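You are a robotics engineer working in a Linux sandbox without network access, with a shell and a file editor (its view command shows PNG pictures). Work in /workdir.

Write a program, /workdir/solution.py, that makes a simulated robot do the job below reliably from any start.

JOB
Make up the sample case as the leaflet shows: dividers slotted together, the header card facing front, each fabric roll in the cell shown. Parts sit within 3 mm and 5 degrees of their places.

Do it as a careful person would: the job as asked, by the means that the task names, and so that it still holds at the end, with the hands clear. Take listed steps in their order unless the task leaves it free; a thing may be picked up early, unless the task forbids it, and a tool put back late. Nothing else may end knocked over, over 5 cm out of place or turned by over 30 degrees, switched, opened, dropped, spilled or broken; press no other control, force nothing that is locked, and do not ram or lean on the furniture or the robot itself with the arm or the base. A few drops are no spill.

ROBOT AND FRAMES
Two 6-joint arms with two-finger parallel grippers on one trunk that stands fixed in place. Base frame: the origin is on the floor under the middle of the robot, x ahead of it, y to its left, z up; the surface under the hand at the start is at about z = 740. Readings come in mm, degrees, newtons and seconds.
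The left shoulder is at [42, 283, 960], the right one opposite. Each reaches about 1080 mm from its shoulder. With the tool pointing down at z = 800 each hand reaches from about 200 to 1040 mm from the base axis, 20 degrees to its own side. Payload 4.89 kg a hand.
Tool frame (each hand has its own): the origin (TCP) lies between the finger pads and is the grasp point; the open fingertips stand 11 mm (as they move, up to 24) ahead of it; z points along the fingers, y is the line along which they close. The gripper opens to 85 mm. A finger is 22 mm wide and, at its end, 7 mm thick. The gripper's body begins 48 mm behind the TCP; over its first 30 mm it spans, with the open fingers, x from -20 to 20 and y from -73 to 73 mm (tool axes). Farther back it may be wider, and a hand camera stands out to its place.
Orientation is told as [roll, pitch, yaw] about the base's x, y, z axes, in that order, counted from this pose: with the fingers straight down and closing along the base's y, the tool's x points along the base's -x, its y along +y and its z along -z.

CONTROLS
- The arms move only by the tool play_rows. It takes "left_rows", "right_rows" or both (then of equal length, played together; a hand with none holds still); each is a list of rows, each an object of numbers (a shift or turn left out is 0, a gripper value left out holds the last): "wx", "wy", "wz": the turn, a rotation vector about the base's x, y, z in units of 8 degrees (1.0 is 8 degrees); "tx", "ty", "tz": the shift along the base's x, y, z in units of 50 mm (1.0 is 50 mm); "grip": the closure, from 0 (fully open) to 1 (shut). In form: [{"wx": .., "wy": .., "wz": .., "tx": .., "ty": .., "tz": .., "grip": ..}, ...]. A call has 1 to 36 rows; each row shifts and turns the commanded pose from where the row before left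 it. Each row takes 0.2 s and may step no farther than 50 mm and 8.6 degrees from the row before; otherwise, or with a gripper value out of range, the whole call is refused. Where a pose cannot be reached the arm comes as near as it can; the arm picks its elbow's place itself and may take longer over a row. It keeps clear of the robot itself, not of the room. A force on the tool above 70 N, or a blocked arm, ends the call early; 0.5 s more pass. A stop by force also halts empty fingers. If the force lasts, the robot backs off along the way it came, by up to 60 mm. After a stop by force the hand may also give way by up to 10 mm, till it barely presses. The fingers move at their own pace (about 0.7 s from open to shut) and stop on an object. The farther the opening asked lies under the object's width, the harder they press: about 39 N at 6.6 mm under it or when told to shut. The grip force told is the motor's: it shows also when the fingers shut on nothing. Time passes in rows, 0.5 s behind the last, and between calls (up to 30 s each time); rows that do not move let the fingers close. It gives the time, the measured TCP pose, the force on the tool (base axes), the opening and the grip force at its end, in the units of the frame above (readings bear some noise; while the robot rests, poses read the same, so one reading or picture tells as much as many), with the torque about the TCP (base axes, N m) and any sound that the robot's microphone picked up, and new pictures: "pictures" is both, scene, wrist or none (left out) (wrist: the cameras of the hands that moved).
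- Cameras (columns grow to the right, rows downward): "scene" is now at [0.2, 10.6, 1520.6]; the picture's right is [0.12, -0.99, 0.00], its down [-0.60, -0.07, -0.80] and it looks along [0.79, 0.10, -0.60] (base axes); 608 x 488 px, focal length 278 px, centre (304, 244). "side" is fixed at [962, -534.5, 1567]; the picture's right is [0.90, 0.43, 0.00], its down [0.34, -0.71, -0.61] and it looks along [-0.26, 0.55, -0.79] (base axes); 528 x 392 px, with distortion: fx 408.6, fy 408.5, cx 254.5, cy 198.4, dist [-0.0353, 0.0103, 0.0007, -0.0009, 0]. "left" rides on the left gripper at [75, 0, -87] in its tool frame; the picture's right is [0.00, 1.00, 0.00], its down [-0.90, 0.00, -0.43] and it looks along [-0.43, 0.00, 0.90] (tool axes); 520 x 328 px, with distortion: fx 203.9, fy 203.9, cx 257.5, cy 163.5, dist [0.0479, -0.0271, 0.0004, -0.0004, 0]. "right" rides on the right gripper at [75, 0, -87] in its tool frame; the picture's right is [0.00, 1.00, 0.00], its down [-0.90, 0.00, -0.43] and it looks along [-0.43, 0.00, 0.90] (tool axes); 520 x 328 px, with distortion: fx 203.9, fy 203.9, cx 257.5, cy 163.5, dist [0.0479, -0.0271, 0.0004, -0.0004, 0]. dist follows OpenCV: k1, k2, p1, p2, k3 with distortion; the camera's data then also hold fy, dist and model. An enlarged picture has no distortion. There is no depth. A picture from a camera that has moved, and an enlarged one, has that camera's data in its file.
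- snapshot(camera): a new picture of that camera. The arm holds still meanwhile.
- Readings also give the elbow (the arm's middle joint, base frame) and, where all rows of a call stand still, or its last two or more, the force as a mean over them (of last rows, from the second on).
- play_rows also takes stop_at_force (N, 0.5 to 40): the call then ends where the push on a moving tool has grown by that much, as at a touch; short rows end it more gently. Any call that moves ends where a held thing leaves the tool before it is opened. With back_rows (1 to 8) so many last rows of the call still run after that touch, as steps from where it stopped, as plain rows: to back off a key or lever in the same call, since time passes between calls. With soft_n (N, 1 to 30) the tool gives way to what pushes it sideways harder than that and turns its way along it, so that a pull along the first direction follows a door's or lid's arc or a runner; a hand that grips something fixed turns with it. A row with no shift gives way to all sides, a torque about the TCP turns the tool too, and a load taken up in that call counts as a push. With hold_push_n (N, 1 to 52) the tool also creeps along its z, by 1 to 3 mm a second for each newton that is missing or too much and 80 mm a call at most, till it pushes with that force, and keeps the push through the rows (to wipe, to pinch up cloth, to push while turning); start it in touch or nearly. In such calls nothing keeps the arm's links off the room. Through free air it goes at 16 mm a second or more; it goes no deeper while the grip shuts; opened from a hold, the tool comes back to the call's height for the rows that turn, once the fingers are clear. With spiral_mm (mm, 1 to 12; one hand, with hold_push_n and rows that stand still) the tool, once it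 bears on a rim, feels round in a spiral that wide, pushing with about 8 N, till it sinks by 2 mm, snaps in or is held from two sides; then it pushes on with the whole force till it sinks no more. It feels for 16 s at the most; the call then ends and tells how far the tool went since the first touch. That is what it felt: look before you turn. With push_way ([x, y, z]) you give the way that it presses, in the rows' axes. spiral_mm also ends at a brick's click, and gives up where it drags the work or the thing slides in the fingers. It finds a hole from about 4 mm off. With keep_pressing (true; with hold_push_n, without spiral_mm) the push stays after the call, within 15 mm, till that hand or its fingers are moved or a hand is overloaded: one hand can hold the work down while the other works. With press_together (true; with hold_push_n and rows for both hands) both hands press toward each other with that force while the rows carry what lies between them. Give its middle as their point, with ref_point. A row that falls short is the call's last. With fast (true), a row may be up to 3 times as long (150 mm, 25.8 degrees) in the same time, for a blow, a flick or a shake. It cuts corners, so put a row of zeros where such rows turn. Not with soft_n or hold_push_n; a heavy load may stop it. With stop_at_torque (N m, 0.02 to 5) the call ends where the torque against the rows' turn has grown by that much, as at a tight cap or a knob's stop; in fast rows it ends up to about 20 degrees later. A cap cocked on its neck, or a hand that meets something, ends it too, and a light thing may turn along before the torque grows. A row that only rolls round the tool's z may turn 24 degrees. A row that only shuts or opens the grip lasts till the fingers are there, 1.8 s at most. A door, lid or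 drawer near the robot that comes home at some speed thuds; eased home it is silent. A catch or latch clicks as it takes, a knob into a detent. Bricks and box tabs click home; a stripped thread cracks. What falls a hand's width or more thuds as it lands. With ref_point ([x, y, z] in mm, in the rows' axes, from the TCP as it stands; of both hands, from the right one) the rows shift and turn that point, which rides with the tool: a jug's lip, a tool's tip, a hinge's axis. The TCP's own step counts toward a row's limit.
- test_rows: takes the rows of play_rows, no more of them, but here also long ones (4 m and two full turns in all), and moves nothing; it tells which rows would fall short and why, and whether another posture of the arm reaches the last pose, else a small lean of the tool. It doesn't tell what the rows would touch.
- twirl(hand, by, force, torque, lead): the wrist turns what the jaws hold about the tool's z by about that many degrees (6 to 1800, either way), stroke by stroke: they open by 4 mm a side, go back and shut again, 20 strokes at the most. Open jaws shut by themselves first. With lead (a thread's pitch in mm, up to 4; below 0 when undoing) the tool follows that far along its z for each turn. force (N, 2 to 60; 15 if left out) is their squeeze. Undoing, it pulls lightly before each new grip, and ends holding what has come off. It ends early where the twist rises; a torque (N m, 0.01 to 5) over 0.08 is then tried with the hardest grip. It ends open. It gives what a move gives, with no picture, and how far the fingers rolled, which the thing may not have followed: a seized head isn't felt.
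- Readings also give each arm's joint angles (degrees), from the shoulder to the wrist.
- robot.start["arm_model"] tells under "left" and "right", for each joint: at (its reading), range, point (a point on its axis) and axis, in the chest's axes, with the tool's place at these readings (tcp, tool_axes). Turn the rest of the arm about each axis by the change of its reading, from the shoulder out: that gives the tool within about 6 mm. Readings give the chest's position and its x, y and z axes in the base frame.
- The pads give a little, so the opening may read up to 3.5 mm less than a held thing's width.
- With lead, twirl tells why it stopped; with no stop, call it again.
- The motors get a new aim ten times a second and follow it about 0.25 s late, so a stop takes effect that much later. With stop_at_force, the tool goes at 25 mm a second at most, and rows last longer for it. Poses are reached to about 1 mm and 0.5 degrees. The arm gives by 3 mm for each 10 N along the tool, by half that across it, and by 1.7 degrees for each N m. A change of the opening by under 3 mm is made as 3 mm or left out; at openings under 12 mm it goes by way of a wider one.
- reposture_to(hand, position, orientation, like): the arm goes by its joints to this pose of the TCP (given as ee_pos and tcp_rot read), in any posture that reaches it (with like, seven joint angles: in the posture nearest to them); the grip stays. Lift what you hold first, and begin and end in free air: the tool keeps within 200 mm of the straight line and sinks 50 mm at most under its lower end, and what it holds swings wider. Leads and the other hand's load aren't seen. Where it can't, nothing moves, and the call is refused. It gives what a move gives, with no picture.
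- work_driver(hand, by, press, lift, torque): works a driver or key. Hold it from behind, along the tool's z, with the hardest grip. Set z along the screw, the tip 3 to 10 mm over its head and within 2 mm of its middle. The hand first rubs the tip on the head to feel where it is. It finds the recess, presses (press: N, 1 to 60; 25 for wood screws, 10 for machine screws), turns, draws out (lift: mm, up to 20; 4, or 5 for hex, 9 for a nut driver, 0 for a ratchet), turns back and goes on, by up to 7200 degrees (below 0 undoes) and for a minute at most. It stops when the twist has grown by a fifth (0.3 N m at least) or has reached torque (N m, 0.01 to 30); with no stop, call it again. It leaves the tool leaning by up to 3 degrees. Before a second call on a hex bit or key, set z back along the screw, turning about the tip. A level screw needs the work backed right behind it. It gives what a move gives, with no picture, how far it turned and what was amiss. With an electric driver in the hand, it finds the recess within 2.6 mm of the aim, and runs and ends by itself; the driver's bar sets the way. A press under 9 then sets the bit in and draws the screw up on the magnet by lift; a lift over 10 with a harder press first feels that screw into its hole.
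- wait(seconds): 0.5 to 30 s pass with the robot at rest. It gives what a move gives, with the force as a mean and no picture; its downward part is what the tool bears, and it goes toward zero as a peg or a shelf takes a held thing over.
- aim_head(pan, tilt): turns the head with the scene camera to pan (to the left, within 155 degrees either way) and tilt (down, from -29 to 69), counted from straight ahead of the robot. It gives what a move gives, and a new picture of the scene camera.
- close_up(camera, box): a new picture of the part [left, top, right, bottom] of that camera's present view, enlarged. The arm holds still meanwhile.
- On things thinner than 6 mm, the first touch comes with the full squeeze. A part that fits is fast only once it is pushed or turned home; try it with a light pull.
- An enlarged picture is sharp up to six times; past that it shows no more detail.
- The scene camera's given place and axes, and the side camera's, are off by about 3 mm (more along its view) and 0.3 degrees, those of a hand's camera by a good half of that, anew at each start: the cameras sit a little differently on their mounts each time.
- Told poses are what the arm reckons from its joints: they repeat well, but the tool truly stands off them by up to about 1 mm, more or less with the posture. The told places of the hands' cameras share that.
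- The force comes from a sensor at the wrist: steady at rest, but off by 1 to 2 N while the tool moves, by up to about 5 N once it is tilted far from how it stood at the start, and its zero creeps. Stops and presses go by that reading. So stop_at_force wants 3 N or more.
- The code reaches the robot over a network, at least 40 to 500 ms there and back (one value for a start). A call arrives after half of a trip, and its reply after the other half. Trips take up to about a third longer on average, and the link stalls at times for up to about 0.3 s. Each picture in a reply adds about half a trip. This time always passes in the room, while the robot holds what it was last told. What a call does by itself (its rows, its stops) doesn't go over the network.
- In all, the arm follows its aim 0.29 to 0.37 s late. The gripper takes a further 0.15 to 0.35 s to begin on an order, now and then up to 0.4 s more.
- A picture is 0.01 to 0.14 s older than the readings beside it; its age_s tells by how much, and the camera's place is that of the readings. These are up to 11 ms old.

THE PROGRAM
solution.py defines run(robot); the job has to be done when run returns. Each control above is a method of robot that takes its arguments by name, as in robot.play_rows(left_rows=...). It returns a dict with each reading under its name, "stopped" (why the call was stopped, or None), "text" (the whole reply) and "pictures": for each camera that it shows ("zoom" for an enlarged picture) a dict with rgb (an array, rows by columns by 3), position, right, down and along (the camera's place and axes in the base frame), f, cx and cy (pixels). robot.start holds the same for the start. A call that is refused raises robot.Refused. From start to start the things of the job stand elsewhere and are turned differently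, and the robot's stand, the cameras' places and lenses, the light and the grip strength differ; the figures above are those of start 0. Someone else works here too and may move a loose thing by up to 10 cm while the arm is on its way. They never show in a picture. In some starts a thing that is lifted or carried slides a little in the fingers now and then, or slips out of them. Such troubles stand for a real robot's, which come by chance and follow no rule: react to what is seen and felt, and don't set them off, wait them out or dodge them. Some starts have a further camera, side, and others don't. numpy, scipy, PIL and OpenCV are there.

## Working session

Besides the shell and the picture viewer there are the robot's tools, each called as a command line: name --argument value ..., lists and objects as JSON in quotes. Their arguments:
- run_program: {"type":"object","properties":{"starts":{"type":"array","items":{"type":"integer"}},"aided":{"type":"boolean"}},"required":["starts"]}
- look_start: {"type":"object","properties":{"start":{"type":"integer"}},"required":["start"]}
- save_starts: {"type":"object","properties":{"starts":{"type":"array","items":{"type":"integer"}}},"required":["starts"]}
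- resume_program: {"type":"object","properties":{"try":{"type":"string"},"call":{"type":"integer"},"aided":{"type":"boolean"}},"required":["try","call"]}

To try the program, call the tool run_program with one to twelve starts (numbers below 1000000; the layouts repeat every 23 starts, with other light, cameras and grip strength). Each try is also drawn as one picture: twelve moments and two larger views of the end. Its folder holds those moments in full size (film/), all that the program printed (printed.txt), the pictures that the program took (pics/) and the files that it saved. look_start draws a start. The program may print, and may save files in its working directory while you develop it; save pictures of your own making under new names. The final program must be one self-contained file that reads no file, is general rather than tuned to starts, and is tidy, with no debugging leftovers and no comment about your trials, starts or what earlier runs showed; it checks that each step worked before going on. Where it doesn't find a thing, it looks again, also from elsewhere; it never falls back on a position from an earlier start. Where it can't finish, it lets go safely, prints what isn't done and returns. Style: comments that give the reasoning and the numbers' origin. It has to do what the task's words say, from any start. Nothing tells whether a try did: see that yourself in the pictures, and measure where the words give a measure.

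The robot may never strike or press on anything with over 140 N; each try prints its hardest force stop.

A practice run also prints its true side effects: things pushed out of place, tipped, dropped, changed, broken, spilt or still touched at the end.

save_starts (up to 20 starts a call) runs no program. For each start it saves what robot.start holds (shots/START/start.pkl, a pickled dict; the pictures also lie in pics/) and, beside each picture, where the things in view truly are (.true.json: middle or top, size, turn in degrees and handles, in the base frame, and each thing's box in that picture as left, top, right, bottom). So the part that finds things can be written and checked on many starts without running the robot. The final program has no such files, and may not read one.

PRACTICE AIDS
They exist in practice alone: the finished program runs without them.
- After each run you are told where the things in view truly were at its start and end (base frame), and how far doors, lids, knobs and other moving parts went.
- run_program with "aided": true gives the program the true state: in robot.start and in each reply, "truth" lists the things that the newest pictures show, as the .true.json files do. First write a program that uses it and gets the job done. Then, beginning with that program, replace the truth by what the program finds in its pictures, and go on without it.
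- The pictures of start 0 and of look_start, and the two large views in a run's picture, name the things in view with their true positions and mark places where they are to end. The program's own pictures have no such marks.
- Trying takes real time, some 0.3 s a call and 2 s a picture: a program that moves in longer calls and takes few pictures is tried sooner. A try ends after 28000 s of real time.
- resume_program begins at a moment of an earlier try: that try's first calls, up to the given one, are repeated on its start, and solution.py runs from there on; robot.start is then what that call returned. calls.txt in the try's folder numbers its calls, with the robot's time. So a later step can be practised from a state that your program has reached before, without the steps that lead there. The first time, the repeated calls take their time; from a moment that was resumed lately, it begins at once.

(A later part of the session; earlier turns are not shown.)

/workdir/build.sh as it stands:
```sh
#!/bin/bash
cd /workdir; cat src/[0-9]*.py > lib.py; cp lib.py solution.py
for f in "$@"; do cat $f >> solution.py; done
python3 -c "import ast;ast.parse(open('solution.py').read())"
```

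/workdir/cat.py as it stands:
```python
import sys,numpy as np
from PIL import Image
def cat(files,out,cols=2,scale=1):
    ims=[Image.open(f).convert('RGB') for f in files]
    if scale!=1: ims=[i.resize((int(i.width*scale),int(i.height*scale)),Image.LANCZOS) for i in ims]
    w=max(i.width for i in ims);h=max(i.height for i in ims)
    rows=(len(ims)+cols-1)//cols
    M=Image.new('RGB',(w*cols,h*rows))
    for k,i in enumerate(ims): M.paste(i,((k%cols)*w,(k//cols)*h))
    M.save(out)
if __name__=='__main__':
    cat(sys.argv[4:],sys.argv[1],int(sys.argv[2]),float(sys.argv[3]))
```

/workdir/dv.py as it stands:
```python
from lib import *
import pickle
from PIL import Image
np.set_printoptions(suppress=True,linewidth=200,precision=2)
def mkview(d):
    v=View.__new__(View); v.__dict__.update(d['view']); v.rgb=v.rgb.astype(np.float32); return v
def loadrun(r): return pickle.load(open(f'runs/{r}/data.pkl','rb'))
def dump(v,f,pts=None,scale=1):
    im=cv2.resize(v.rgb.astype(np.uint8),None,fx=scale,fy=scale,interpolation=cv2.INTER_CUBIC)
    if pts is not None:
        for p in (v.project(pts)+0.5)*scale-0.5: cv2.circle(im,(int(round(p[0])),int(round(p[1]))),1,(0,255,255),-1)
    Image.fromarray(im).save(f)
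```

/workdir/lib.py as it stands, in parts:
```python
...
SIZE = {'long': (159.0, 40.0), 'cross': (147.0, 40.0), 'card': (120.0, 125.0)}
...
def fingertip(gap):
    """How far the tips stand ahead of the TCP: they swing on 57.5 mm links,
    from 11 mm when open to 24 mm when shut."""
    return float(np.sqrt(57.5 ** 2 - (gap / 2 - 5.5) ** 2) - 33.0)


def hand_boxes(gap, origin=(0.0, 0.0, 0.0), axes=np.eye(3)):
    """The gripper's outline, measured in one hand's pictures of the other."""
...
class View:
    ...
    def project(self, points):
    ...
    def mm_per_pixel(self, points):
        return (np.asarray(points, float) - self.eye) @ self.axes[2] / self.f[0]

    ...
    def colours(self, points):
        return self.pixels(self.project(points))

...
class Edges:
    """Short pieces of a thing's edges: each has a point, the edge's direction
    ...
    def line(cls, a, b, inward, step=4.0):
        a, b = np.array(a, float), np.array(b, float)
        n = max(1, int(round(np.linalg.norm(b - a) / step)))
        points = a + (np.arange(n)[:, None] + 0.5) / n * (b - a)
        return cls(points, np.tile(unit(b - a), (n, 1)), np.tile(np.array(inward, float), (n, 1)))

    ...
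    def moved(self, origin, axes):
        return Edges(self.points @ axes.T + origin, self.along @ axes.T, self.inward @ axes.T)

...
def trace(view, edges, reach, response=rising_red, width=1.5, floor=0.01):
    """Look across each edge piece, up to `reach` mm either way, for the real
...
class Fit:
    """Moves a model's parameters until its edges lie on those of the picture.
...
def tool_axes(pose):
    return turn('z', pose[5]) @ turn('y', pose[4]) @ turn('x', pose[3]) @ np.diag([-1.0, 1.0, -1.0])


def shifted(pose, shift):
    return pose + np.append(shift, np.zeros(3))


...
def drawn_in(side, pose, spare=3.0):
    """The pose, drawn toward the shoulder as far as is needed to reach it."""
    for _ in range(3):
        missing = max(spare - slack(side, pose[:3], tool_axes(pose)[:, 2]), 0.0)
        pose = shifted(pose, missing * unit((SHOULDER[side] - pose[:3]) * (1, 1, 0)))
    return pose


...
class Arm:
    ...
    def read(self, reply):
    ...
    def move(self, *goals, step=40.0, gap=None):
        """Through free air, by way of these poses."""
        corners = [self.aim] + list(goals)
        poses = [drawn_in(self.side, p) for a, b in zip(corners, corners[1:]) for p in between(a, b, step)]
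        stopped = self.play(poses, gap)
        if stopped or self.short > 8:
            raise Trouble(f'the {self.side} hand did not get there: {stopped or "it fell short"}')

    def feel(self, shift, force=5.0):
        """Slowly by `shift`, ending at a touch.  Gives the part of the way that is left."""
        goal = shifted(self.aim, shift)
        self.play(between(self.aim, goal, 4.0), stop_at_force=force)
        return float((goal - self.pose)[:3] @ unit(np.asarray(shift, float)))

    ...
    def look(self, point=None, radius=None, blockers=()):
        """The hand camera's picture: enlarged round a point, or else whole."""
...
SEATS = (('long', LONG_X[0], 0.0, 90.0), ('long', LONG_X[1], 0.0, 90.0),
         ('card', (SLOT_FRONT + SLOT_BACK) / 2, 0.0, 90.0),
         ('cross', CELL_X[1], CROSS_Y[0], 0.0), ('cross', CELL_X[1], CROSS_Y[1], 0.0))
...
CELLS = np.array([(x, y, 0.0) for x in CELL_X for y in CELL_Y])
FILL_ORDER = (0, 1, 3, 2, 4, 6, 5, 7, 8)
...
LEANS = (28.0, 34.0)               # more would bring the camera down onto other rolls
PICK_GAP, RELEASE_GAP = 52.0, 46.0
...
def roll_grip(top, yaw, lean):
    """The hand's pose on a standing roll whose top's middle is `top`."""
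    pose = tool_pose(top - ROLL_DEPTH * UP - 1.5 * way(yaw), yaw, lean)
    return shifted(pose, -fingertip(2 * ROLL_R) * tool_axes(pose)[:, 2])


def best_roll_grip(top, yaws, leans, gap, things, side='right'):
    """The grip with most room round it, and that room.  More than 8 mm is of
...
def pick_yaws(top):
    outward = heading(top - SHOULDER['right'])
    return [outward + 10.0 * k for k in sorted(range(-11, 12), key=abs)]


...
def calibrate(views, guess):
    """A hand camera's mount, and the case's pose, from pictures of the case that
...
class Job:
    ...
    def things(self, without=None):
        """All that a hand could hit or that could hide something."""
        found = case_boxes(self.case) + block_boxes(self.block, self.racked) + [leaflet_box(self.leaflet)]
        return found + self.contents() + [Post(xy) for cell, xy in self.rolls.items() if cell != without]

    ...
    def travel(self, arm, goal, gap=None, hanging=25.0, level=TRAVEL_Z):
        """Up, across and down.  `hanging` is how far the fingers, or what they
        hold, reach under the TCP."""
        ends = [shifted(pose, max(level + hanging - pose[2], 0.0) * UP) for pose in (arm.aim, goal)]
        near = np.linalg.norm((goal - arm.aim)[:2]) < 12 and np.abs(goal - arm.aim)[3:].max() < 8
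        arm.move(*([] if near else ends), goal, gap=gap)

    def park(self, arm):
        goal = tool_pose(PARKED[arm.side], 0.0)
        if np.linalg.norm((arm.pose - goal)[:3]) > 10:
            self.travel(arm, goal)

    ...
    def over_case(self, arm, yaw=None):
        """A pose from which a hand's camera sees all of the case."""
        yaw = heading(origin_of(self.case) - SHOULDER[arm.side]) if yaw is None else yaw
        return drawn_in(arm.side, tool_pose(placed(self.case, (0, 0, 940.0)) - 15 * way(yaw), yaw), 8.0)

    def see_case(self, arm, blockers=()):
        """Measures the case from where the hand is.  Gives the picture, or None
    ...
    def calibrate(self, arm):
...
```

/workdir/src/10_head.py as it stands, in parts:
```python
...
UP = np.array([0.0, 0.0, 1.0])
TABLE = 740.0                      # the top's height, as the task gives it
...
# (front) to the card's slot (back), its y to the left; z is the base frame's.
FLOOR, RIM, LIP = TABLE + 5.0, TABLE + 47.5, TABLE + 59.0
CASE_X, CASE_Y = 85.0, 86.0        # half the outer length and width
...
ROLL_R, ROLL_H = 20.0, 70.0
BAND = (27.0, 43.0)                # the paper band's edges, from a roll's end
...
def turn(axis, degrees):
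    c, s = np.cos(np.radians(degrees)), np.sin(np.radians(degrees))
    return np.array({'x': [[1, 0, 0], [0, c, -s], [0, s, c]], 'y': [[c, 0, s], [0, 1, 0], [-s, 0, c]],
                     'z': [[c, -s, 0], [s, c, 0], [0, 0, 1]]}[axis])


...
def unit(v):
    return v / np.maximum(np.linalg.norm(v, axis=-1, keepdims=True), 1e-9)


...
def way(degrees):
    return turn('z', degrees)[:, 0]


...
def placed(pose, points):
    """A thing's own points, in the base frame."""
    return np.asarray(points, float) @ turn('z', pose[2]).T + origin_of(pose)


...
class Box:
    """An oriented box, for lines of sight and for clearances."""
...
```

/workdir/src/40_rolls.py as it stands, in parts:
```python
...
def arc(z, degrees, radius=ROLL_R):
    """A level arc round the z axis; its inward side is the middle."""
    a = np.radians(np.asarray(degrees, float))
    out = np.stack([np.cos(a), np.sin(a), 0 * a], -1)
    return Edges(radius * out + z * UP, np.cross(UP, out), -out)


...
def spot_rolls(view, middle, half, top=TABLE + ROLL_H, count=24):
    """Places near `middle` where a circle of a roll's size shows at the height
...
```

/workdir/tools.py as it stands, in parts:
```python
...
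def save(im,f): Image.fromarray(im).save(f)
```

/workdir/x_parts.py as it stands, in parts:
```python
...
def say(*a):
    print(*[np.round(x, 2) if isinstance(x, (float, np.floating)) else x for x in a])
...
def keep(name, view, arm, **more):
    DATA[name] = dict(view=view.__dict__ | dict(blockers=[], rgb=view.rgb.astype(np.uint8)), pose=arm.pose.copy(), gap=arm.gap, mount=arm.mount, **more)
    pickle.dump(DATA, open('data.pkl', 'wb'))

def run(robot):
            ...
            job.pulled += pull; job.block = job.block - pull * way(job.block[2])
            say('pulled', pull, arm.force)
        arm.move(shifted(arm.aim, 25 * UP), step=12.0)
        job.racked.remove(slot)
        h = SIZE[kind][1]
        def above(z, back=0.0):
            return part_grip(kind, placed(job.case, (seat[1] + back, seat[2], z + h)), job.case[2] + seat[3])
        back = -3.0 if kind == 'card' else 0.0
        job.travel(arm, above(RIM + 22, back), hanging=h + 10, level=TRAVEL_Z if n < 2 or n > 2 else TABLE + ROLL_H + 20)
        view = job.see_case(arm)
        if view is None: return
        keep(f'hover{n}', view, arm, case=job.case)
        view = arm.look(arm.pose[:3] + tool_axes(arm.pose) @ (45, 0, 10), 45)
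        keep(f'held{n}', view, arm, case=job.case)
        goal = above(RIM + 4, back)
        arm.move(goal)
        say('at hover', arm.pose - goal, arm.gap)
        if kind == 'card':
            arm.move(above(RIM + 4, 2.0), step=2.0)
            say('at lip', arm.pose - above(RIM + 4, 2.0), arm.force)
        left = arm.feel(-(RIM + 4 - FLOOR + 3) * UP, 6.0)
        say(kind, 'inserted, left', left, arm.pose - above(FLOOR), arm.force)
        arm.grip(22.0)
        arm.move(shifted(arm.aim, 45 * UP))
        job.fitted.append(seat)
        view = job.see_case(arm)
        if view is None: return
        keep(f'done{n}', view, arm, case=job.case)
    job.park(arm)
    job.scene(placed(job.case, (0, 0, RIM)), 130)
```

View /workdir/v/a.png

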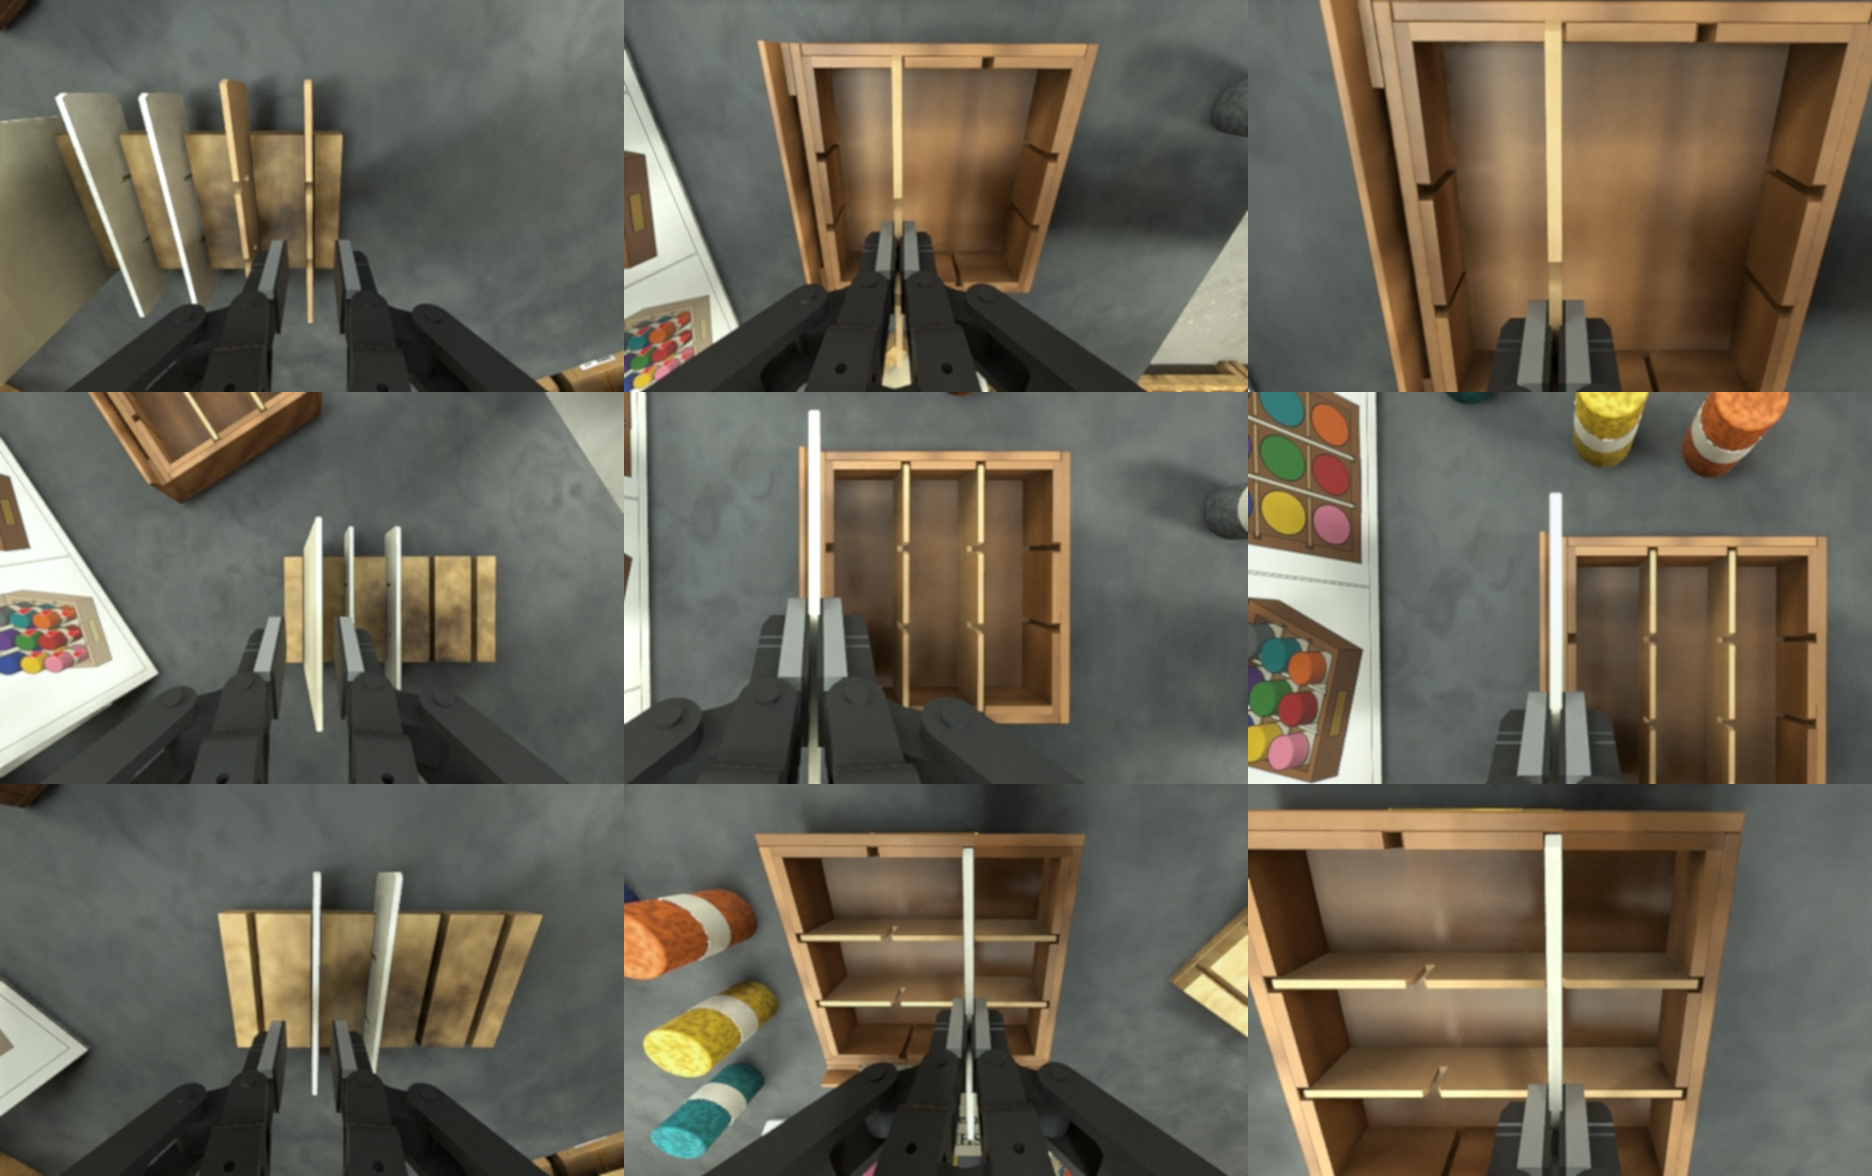

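View /workdir/runs/008_start26/film.png

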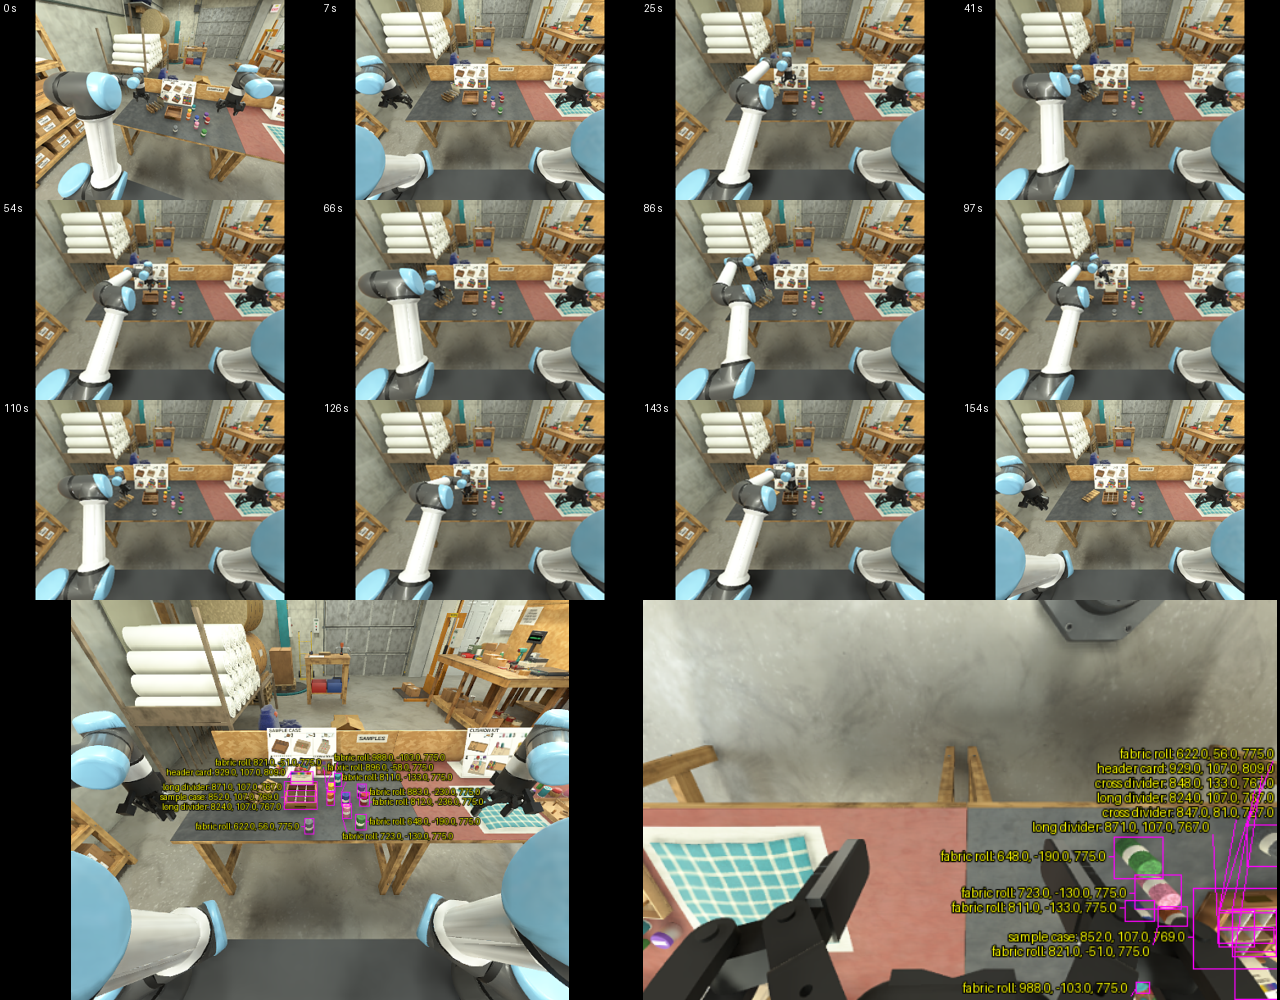

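```bash
cd /workdir && sed -i 's/FLOOR, RIM, LIP = TABLE + 5.0/FLOOR, RIM, LIP = TABLE + 7.0/' src/10_head.py && cat >> src/40_rolls.py <<'E'


def roll_axis(value):
    """A roll's pose is the middle of its top, and its tilt about x and y."""
    return Rotation.from_rotvec([value[3], value[4], 0.0], degrees=True).as_matrix()[:, 2]


def roll_edges(top, axis, eye):
    """The edges of a roll that show from `eye`: the top's rim, the two sides, and
    the near halves of the band's edges and of the foot."""
    aside = eye - top - axis * ((eye - top) @ axis)
    half = np.degrees(np.arccos(ROLL_R / max(np.linalg.norm(aside), ROLL_R + 1)))
    e = arc(0.0, np.arange(0.0, 360.0, 10.0))
    for depth in BAND + (ROLL_H,):
        e += arc(-depth, np.linspace(-0.8, 0.8, 13) * half)
    for side in (1, -1):
        out = way(side * half)
        e += Edges.line(ROLL_R * out - 3 * UP, ROLL_R * out - (ROLL_H - 3) * UP, -out)
    return e.moved(top, np.column_stack([unit(aside), np.cross(axis, unit(aside)), axis]))


def fit_roll(view, guess, spread, reaches=(4.0, 2.5, 1.5, 1.0)):
    return Fit(view, lambda value: roll_edges(value[:3], roll_axis(value), view.eye), guess, spread, reaches,
               response=colour_step)
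E
python3 - <<'E'
s=open('/workdir/x_parts.py').read()
s=s.replace("view = arm.look(arm.pose[:3] + tool_axes(arm.pose) @ (45, 0, 10), 45)\n        keep(f'held{n}', view, arm, case=job.case)\n","")
s=s.replace("        goal = above(RIM + 4, back)\n","goal = above(RIM + 4, back)\n")
s=s.replace("job.travel(arm, above(RIM + 22, back), hanging","job.travel(arm, shifted(above(RIM + 26, back), -15 * way(job.case[2] + seat[3])), hanging")
s=s.replace("-(RIM + 4 - FLOOR + 3) * UP, 6.0","-(RIM + 4 - FLOOR + 1) * UP, 14.0")
s=s.replace('''    job.park(arm)
''','''    job.park(arm)
    arm = job.right
    job.calibrate(arm)
    for cell in FILL_ORDER:
        top = np.append(job.rolls[cell], TABLE + ROLL_H)
        room, grip = best_roll_grip(top, pick_yaws(top), LEANS, PICK_GAP, job.things(cell))
        job.travel(arm, drawn_in('right', shifted(grip, 45 * UP)), gap=PICK_GAP)
        view = arm.look(top - 25 * UP, 60, job.things(cell))
        keep(f'pick{cell}', view, arm, top=top)
        xy, score = spot_rolls(view, top, 25)[0]
        fit = fit_roll(view, [*xy, top[2], 0, 0], (5, 5, 1.5, .2, .2))
        say('roll', cell, 'room', room, grip[3:], 'spot', xy - top[:2], score, 'fit', fit.value - [*top, 0, 0], fit.support, fit.error)
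        top = np.append(fit.value[:2], top[2])
        grip = roll_grip(top, grip[5], -grip[4])
        arm.move(shifted(grip, 22 * UP))
        left = arm.feel(-22 * UP)
        say('left', left, 'gap', arm.grip(0.0), arm.force, arm.pose - grip)
        del job.rolls[cell]
        arm.move(shifted(arm.aim, 20 * UP), step=12.0)
        def above(z):
            return roll_grip(placed(job.case, CELLS[cell] + (z + ROLL_H) * UP), job.case[2] + 40, -grip[4])
        job.travel(arm, above(FLOOR + ROLL_H + 12), hanging=80)
        expect = placed(job.case, CELLS[cell] + (FLOOR + 2 * ROLL_H + 12) * UP) + (arm.pose - above(FLOOR + ROLL_H + 12))[:3]
        view = job.see_case(arm, [Box((-20, -20, -70), (20, 20, 0), expect, turn('z', arm.pose[5]))])
        if view is None: return
        keep(f'rhover{cell}', view, arm, case=job.case, top=expect)
        view = arm.look(expect - 35 * UP, 50)
        keep(f'rheld{cell}', view, arm, case=job.case, top=expect)
        fit = fit_roll(view, [*expect, 0, 0], (5, 5, 5, 5, 5))
        say('held', fit.value - [*expect, 0, 0], fit.support, fit.error)
        arm.move(above(RIM + 4))
        say('at hover', arm.pose - above(RIM + 4))
        left = arm.feel(-(RIM + 4 - FLOOR + 1) * UP, 6.0)
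        say('inserted, left', left, arm.pose - above(FLOOR))
        if left > 4: return
        arm.grip(RELEASE_GAP)
        arm.move(shifted(arm.aim, 50 * UP), step=20.0)
        top = placed(job.case, CELLS[cell] + (FLOOR + ROLL_H) * UP)
        view = arm.look(top, 70, job.things())
        keep(f'rdone{cell}', view, arm, case=job.case, top=top)
        fit = fit_roll(view, [*top, 0, 0], (5, 5, 1.5, .5, .5))
        say('set', fit.value - [*top, 0, 0], fit.support, fit.error)
        job.filled.append(cell)
    job.travel(arm, job.over_case(arm), gap=85.0)
    keep('final', job.see_case(arm), arm, case=job.case)
    job.park(arm)
''')
open('/workdir/x_parts.py','w').write(s)
E
./build.sh x_parts.py
```

```text
(no output)
```

run_program --starts '[26,31]'

```text
start 26: the program ran to its end; ended at 383 s after 223 calls; force stops 0; side effects: none; picture: runs/009_start26/film.png
truly, at the start (base frame, mm): sample case middle [852.0, 106.0, 769.0], turned -90.0 degrees; long divider middle [844.0, 379.0, 768.0], turned -123.0 degrees; cross divider middle [911.0, 335.0, 768.0], turned -123.0 degrees; long divider middle [877.0, 357.0, 768.0], turned -123.0 degrees; cross divider middle [944.0, 313.0, 768.0], turned -123.0 degrees; header card middle [975.0, 293.0, 810.0], turned -123.0 degrees; fabric roll middle [811.0, -133.0, 775.0], turned -86.0 degrees; fabric roll middle [883.0, -230.0, 775.0], turned -51.0 degrees; fabric roll middle [622.0, 56.0, 775.0], turned -98.0 degrees; fabric roll middle [896.0, -58.0, 775.0], turned -99.0 degrees; fabric roll middle [648.0, -190.0, 775.0], turned -40.0 degrees; fabric roll middle [988.0, -103.0, 775.0], turned -119.0 degrees; fabric roll middle [723.0, -130.0, 775.0], turned -95.0 degrees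; fabric roll middle [812.0, -236.0, 775.0], turned -94.0 degrees; fabric roll middle [821.0, -51.0, 775.0], turned -89.0 degrees; slotted block middle [911.0, 335.0, 750.0], turned -123.0 degrees
truly, at the end (base frame, mm): sample case middle [852.0, 106.0, 769.0], turned -90.0 degrees; long divider middle [871.0, 106.0, 767.0], turned -90.0 degrees; cross divider middle [848.0, 81.0, 767.0], turned 180.0 degrees; long divider middle [824.0, 106.0, 767.0], turned -90.0 degrees; cross divider middle [847.0, 132.0, 767.0], turned 180.0 degrees; header card middle [929.0, 107.0, 809.0], turned -90.0 degrees; fabric roll middle [895.0, 156.0, 782.0], turned -66.0 degrees; fabric roll middle [894.0, 105.0, 782.0], turned -24.0 degrees; fabric roll middle [893.0, 53.0, 782.0], turned -98.0 degrees; fabric roll middle [848.0, 156.0, 782.0], turned -82.0 degrees; fabric roll middle [847.0, 104.0, 782.0], turned -20.0 degrees; fabric roll middle [846.0, 53.0, 782.0], turned -97.0 degrees; fabric roll middle [802.0, 156.0, 782.0], turned -79.0 degrees; fabric roll middle [800.0, 104.0, 782.0], turned -67.0 degrees; fabric roll middle [799.0, 53.0, 782.0], turned -75.0 degrees
 0.86  0.32 -0.35] 0.64 [0.07 0.07 0.05 0.06 0.06]
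at hover [ 0.41 -0.36 -0.23  0.2  -0.2  -0.3 ]
inserted, left -0.03 [ 0.61 -0.46 -1.03  0.2  -0.1  -0.3 ]
set [-0.23 -1.21  0.   -0.39 -0.33] 0.98 [0.15 0.14 0.17 0.17 0.17]
roll 6 room 8.0 [  0.  -28.   23.6] spot [1.5 1.5] 0.95 fit [ 1.26  1.55  0.18 -0.08 -0.02] 0.71 [0.09 0.05 0.09 0.06 0.08]
left -1.09 gap 39.6 [1.6 0.7 1.1] [ 0.35 -0.92 -0.69  0.2   0.1  -0.1 ]
see_case [854.03 105.99   0.44   0.32] [ 1.12  0.41 -0.07] support 0.98 115 1.0 [0.06 0.05 0.04 0.13]
held [ 0.15  0.22  0.65 -0.14 -0.35] 0.64 [0.07 0.07 0.05 0.07 0.07]
at hover [ 0.59 -0.53  0.19 -0.2  -0.1  -0.04]
inserted, left -0.31 [ 0.59 -0.33 -1.31 -0.2  -0.1  -0.04]
set [ 0.78 -0.85 -0.28 -0.13  0.19] 0.96 [0.16 0.14 0.17 0.18 0.17]
roll 5 room 8.0 [  0.   -28.    18.81] spot [-1.    0.25] 0.87 fit [ 0.77  1.51 -1.   -0.   -0.45] 0.78 [0.09 0.04 0.09 0.05 0.06]
left -0.69 gap 39.6 [1.4 0.3 0.6] [ 1.31 -0.63 -0.49  0.2   0.1  -0.11]
see_case [852.14 105.5    0.48   1.49] [-1.88 -0.49  0.04] support 0.86 131 1.0 [0.03 0.05 0.03 0.14]
held [-0.37 -1.02  0.45  1.5  -0.26] 0.53 [0.08 0.07 0.05 0.07 0.06]
at hover [ 0.66  0.12  0.12  0.1  -0.1  -0.08]
inserted, left -0.48 [ 0.76 -0.28 -1.48  0.1  -0.1  -0.08]
set [-0.85 -1.26 -1.45  0.1   0.04] 0.96 [0.16 0.14 0.18 0.18 0.17]
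roll 7 room 8.0 [  0.   -28.    13.67] spot [0.25 1.5 ] 0.93 fit [ 1.62  2.16 -0.87 -0.07 -0.41] 0.73 [0.1  0.04 0.09 0.06 0.06]
left -0.19 gap 39.6 [2.3 1.  3.3] [ 0.46  0.13 -0.09  0.2   0.1   0.03]
see_case [852.79 106.18   0.48   0.53] [0.64 0.68 0.  ] support 0.97 141 1.0 [0.07 0.03 0.03 0.15]
held [-0.19 -0.15  0.46 -0.26 -1.12] 0.63 [0.07 0.07 0.05 0.06 0.06]
at hover [ 0.54  0.13 -0.82 -0.3  -0.1  -0.08]
inserted, left 0.38 [ 0.54  0.03 -0.62 -0.2   0.   -0.08]
set [ 0.31 -1.2  -0.53 -0.29 -0.03] 0.96 [0.16 0.13 0.17 0.18 0.17]
roll 8 room 8.0 [  0.   -28.    25.81] spot [0.25 1.5 ] 0.94 fit [ 1.87  1.77 -1.04  0.1  -0.44] 0.7 [0.09 0.05 0.09 0.06 0.06]
left 0.01 gap 39.6 [1.3 0.3 1. ] [ 0.49 -1.27  0.21  0.3   0.    0.09]
see_case [851.55 105.93   0.47   2.2 ] [-1.24 -0.26 -0.01] support 0.92 158 0.97 [0.06 0.05 0.03 0.14]
held [ 0.86  0.3   0.28  0.14 -0.5 ] 0.55 [0.08 0.08 0.06 0.06 0.07]
at hover [-0.24 -0.53  0.11  0.3   0.   -0.07]
inserted, left -0.29 [ 0.26 -0.43 -1.29  0.3   0.   -0.07]
set [-0.8  -1.1  -1.84 -0.03  0.23] 0.92 [0.17 0.14 0.18 0.19 0.18]
see_case [852.45 107.57   0.5    0.05] [0.9  1.65 0.03] support 0.95 147 1.0 [0.04 0.03 0.03 0.13]

start 31: the program crashed; ended at 375 s after 220 calls; force stops 0; side effects: none; picture: runs/009_start31/film.png
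truly, at the start (base frame, mm): sample case middle [888.0, -57.0, 769.0], turned -92.0 degrees; long divider middle [669.0, 155.0, 768.0], turned -94.0 degrees; cross divider middle [748.0, 150.0, 768.0], turned -94.0 degrees; long divider middle [708.0, 153.0, 768.0], turned -94.0 degrees; cross divider middle [788.0, 147.0, 768.0], turned -94.0 degrees; header card middle [825.0, 144.0, 810.0], turned -94.0 degrees; fabric roll middle [862.0, -279.0, 775.0], turned 156.0 degrees; fabric roll middle [1041.0, -343.0, 775.0], turned -92.0 degrees; fabric roll middle [705.0, -190.0, 775.0], turned -95.0 degrees; fabric roll middle [913.0, -213.0, 775.0], turned -87.0 degrees; fabric roll middle [716.0, -360.0, 775.0], turned -118.0 degrees; fabric roll middle [976.0, -186.0, 775.0], turned -71.0 degrees; fabric roll middle [715.0, -250.0, 775.0], turned -100.0 degrees; fabric roll middle [832.0, -367.0, 775.0], turned -61.0 degrees; fabric roll middle [817.0, -205.0, 775.0], turned -94.0 degrees; slotted block middle [748.0, 150.0, 750.0], turned -94.0 degrees
truly, at the end (base frame, mm): sample case middle [810.0, -58.0, 769.0], turned -80.0 degrees; long divider middle [828.0, -55.0, 767.0], turned -80.0 degrees; cross divider middle [809.0, -85.0, 767.0], turned -170.0 degrees; long divider middle [781.0, -63.0, 767.0], turned -80.0 degrees; cross divider middle [801.0, -34.0, 767.0], turned -170.0 degrees; header card middle [885.0, -46.0, 809.0], turned -80.0 degrees; fabric roll middle [843.0, -3.0, 782.0], turned -163.0 degrees; fabric roll middle [851.0, -51.0, 782.0], turned -46.0 degrees; fabric roll middle [860.0, -102.0, 782.0], turned -34.0 degrees; fabric roll middle [795.0, -9.0, 782.0], turned -51.0 degrees; fabric roll middle [804.0, -59.0, 782.0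], turned -70.0 degrees; fabric roll middle [813.0, -110.0, 782.0], turned -36.0 degrees; fabric roll middle [749.0, -17.0, 782.0], turned -64.0 degrees; fabric roll middle [759.0, -67.0, 782.0], turned -14.0 degrees; fabric roll middle [826.0, -191.0, 775.0], turned -93.0 degrees; slotted block middle [746.0, 150.0, 750.0], turned -94.0 degrees
see_case [809.53 -59.42   9.83   0.22] [-0.1  -0.19  0.02] support 0.99 113 1.0 [0.07 0.04 0.04 0.13]
held [ 0.52  0.42 -0.07  0.38 -0.59] 0.6 [0.07 0.08 0.05 0.06 0.06]
at hover [-0.36  0.21 -0.81  0.    0.1  -0.03]
inserted, left 0.29 [-0.66  0.71 -0.71  0.    0.   -0.03]
set [-0.53 -0.01 -0.46  0.08 -0.05] 0.98 [0.14 0.16 0.17 0.17 0.18]
roll 5 room 8.0 [  0.   -28.    13.97] spot [-7.25  4.  ] 0.88 fit [-5.91  3.86 -0.56 -0.03  0.03] 0.74 [0.08 0.04 0.08 0.06 0.08]
left -0.89 gap 39.6 [-0.9 -1.   0.3] [-0.97  0.78 -0.69  0.1   0.    0.13]
see_case [809.56 -59.45   9.84   0.87] [ 0.03 -0.03  0.01] support 0.94 134 1.0 [0.03 0.05 0.03 0.14]
held [ 0.89  0.25  0.69  0.45 -0.87] 0.51 [0.07 0.08 0.05 0.07 0.07]
at hover [-0.93  0.32 -0.86  0.1   0.    0.06]
inserted, left -0.36 [-0.93  0.42 -1.36  0.1   0.    0.06]
set [-0.33 -0.15 -1.54  0.25  0.01] 0.96 [0.14 0.16 0.18 0.18 0.17]
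roll 7 room 8.0 [  0.   -28.     3.56] spot [-4.75  4.  ] 0.93 fit [-4.21  3.75 -0.35 -0.05 -0.02] 0.74 [0.09 0.03 0.09 0.06 0.08]
left -1.19 gap 39.6 [-1.   0.  -0.3] [-0.79  0.26 -1.19  0.1   0.1   0.24]
see_case [809.45 -59.4    9.8    0.43] [-0.11  0.04 -0.03] support 0.97 141 1.0 [0.06 0.03 0.03 0.13]
held [ 0.96  0.7   0.91  0.26 -0.68] 0.59 [0.07 0.07 0.05 0.06 0.06]
at hover [ 0.02  0.42 -0.62  0.2  -0.1   0.1 ]
inserted, left -0.82 [ 0.22  0.22 -1.82  0.2  -0.1   0.1 ]
set [ 0.57  0.83 -1.05  0.01 -0.1 ] 0.94 [0.14 0.17 0.18 0.18 0.18]
roll 8 room 8.0 [  0.   -28.    15.54] spot [-4.75  1.5 ] 0.94 fit [-4.48  1.76 -0.65  0.03  0.06] 0.73 [0.08 0.04 0.09 0.06 0.08]
left -0.8 gap 39.6 [-0.6 -0.4  0.3] [ 0.31  0.6  -0.99  0.1   0.2   0.16]
Traceback (most recent call last):
  File "solution.py", line 1242, in run
    job.travel(arm, above(FLOOR + ROLL_H + 12), hanging=80)
    ~~~~~~~~~~^^^^^^^^^^^^^^^^^^^^^^^^^^^^^^^^^^^^^^^^^^^^^
  File "solution.py", line 1031, in travel
    arm.move(*([] if near else ends), goal, gap=gap)
    ~~~~~~~~^^^^^^^^^^^^^^^^^^^^^^^^^^^^^^^^^^^^^^^^
  File "solution.py", line 794, in move
    raise Trouble(f'the {self.side} hand did not get there: {stopped or "it fell short"}')
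<run_path>.Trouble: the right hand did not get there: stopped in row 8 (right hand): the held thing left the tool; the commanded pose is now the measured one
```

```bash
cd /workdir && python3 - <<'E'
from dv import *
D=loadrun('009_start26')
i=0
for n in (0,4,8):
    for k in('pick','rhover','rheld','rdone'):
        d=D[k+str(n)]; v=mkview(d)
        dump(v,f'v/t{i:02d}.png',roll_edges(d['top'],UP,v.eye).points if n==4 else None); i+=1
E
python3 cat.py v/a.png 4 0.95 v/t[01][0-9].png; grep -n "inserted\|mount\|held" runs/009_start31/printed.txt | cut -c1-120 | head -30; grep inserted runs/009_start26/printed.txt | head -5
```

```text
10:mount left [ 0.78 -0.24 -0.78  0.16  0.01  0.1 ] [809.54 -59.     9.79   0.  ] 0.96
16:long inserted, left 1.67 [-0.34  0.11  0.67 -0.1   0.   -0.33] [0.2 0.  3.7]
23:long inserted, left 5.81 [ 0.24  0.19  4.81  0.    0.   -0.01] [-3.4  2.1 12.8]
31:card inserted, left 4.53 [1.7  0.13 3.53 0.1  0.1  0.01] [-3.2 -0.5  9.5]
38:cross inserted, left 0.02 [-0.25  0.66 -0.98  0.1   0.1   0.08] [ 0.1 -0.6  2.2]
45:cross inserted, left -0.24 [-1.02 -0.09 -1.24  0.    0.1  -0.04] [-0.5 -0.3  2.3]
47:mount right [ 0.65  0.27 -0.49  0.07 -0.02 -0.11] [810.36 -59.07   9.76   0.  ] 0.99
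51:held [ 0.58 -0.08 -1.23  0.39 -0.49] 0.56 [0.07 0.08 0.05 0.07 0.06]
53:inserted, left 1.6 [ 0.81 -0.77  0.6  -0.1   0.   -0.29]
58:held [ 0.55  0.19 -1.01  0.38 -0.53] 0.59 [0.07 0.08 0.05 0.07 0.07]
60:inserted, left 1.44 [-0.35  1.22  0.44  0.    0.    0.05]
65:held [ 0.76  0.68  0.23  0.11 -0.46] 0.54 [0.07 0.08 0.05 0.07 0.06]
67:inserted, left -0.0 [-0.31  1.22 -1.    0.2   0.2  -0.18]
72:held [-0.14 -0.44  0.96 -0.5  -0.63] 0.62 [0.07 0.08 0.05 0.08 0.06]
74:inserted, left 0.44 [-0.26  0.21 -0.56  0.1   0.1   0.07]
79:held [-0.9  -1.18  1.25  1.73 -1.38] 0.6 [0.09 0.1  0.08 0.07 0.06]
81:inserted, left 0.63 [-0.27  0.54 -0.37  0.1   0.    0.09]
86:held [ 0.52  0.42 -0.07  0.38 -0.59] 0.6 [0.07 0.08 0.05 0.06 0.06]
88:inserted, left 0.29 [-0.66  0.71 -0.71  0.    0.   -0.03]
93:held [ 0.89  0.25  0.69  0.45 -0.87] 0.51 [0.07 0.08 0.05 0.07 0.07]
95:inserted, left -0.36 [-0.93  0.42 -1.36  0.1   0.    0.06]
100:held [ 0.96  0.7   0.91  0.26 -0.68] 0.59 [0.07 0.07 0.05 0.06 0.06]
102:inserted, left -0.82 [ 0.22  0.22 -1.82  0.2  -0.1   0.1 ]
119:<run_path>.Trouble: the right hand did not get there: stopped in row 8 (right hand): the held thing left the tool; t
long inserted, left 0.29 [ 0.4   0.26 -0.71 -0.1   0.   -0.19] [ 0.1 -0.2  2. ]
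long inserted, left -0.48 [ 0.34  0.17 -1.48  0.2   0.    0.08] [0.5 0.9 1.7]
card inserted, left 0.97 [ 1.5   0.58 -0.03  0.    0.1  -0.14] [-0.4 -0.2  3. ]
cross inserted, left 0.75 [ 1.02 -0.66 -0.25  0.2   0.    0.02] [-0.4  0.2  2.1]
cross inserted, left 0.74 [ 0.52 -0.75 -0.26  0.    0.   -0.11] [-0.3  0.3  3.6]
```

View /workdir/v/a.png

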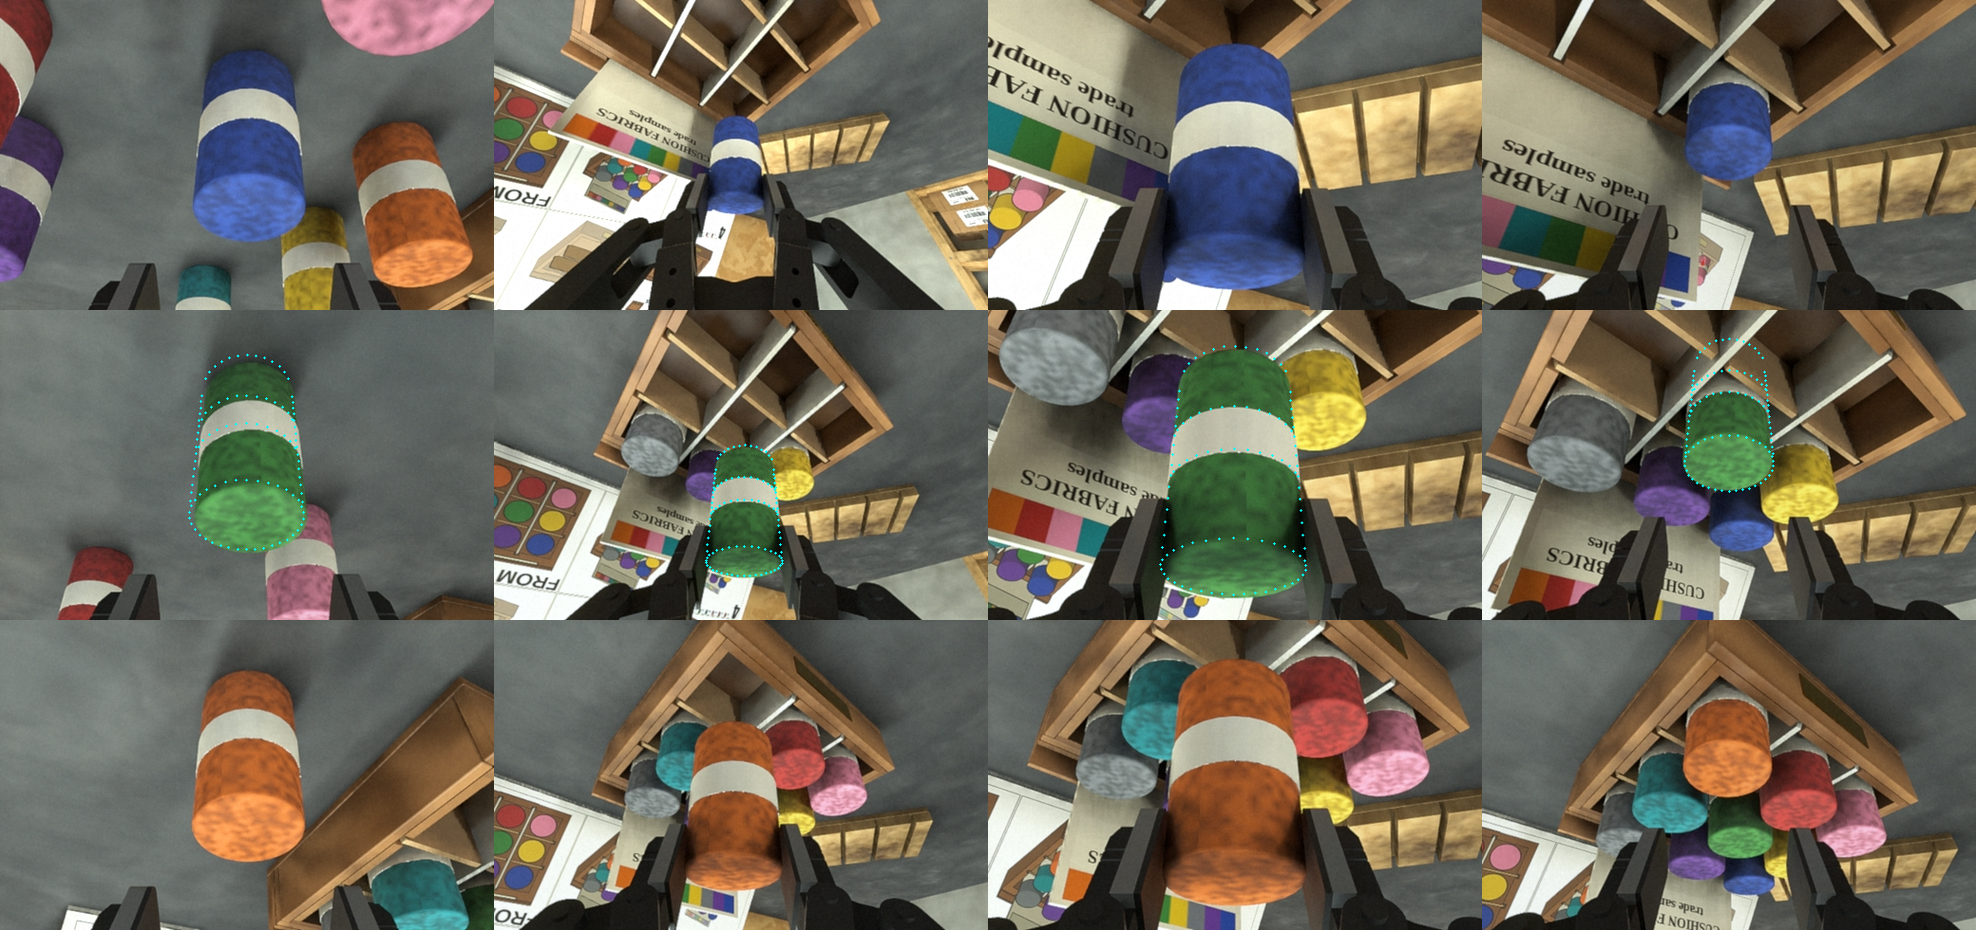

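```bash
cd /workdir && python3 - <<'E'
from dv import *
i=0
for r in ('009_start26','009_start31'):
  D=loadrun(r)
  for n in range(5):
    d=D['hover'+str(n)]; v=mkview(d); kind=SEATS[n][0]; L=SIZE[kind][0]/2
    p=d['pose']; A=tool_axes(p); top=p[:3]+fingertip(3)*A[:,2]+16*UP; u=-way(p[5]); w=np.cross(UP,u)
    # rectify on the top's plane
    U,W=np.meshgrid(np.arange(95,-95,-.2),np.arange(-9,9,.2))
    im=v.colours(top+U[...,None]*u+W[...,None]*w).astype(np.uint8).copy()
    for x in (L,-L,25.5,-25.5,0): im[::3,int((95-x)*5)]=(0,255,255)
    im[45,::8]=(255,0,0)
    Image.fromarray(im).save(f'v/t{i:02d}.png'); i+=1
# roll model residuals
R=[]
for r in ('009_start26','009_start31'):
  D=loadrun(r)
  for k,d in D.items():
    if k[:5]!='rheld': continue
    v=mkview(d); v.blockers=hand_boxes(d['gap'],d['pose'][:3],tool_axes(d['pose']))[:-2]
    f=fit_roll(v,[*d['top'],0,0],(5,5,5,5,5))
    e=roll_edges(f.value[:3],roll_axis(f.value),v.eye)
    px,n,seen,found=trace(v,e,1.5,response=colour_step)
    m=((px-v.project(e.points))*n).sum(1)*v.mm_per_pixel(e.points); m[~found]=np.nan; R.append(m)
R=np.array(R); import warnings; warnings.simplefilter('ignore')
m=np.nanmedian(R,0); s=np.nanstd(R,0)
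for a,b,nm in((0,36,'top'),(36,49,'band1'),(49,62,'band2'),(62,75,'foot'),(75,91,'s1'),(91,107,'s2')): print(nm,m[a:b].round(1),'sd',np.nanmedian(s[a:b]).round(2))
E
python3 cat.py v/a.png 2 1 v/t00.png v/t05.png v/t01.png v/t06.png v/t02.png v/t07.png v/t03.png v/t08.png v/t04.png v/t09.png
```

```text
top [ 0.   0.  -0.2 -0.5 -0.  -0.   0.   nan  nan  nan  nan  0.2  0.2  0.1  0.1  0.  -0.  -0.  -0.  -0.  -0.  -0.   0.   0.1  0.1  0.   nan  nan  nan  nan -0.2  0.  -0.   0.1  0.1  0.1] sd 0.23
band1 [-0.2 -0.1 -0.   0.   0.   0.1  0.2  0.1  0.1  0.1  0.  -0.  -0.2] sd 0.14
band2 [-0.6 -0.7 -0.6 -0.6 -0.5 -0.5 -0.5 -0.5 -0.5 -0.6 -0.6 -0.7 -0.7] sd 0.18
foot [-0.   0.   0.1  0.1  0.1  0.1  0.1  0.1  0.1  0.1  0.  -0.  -0.1] sd 0.3
s1 [ nan  nan  nan  nan  nan  nan -0.8 -0.7 -0.7 -0.7 -0.5  0.4 -0.3 -0.3 -0.4 -0.4] sd 0.18
s2 [ nan  nan  nan  nan  nan  nan -0.  -0.7 -0.7 -0.7 -0.5  0.3 -0.3 -0.3 -0.4 -0.4] sd 0.18
```

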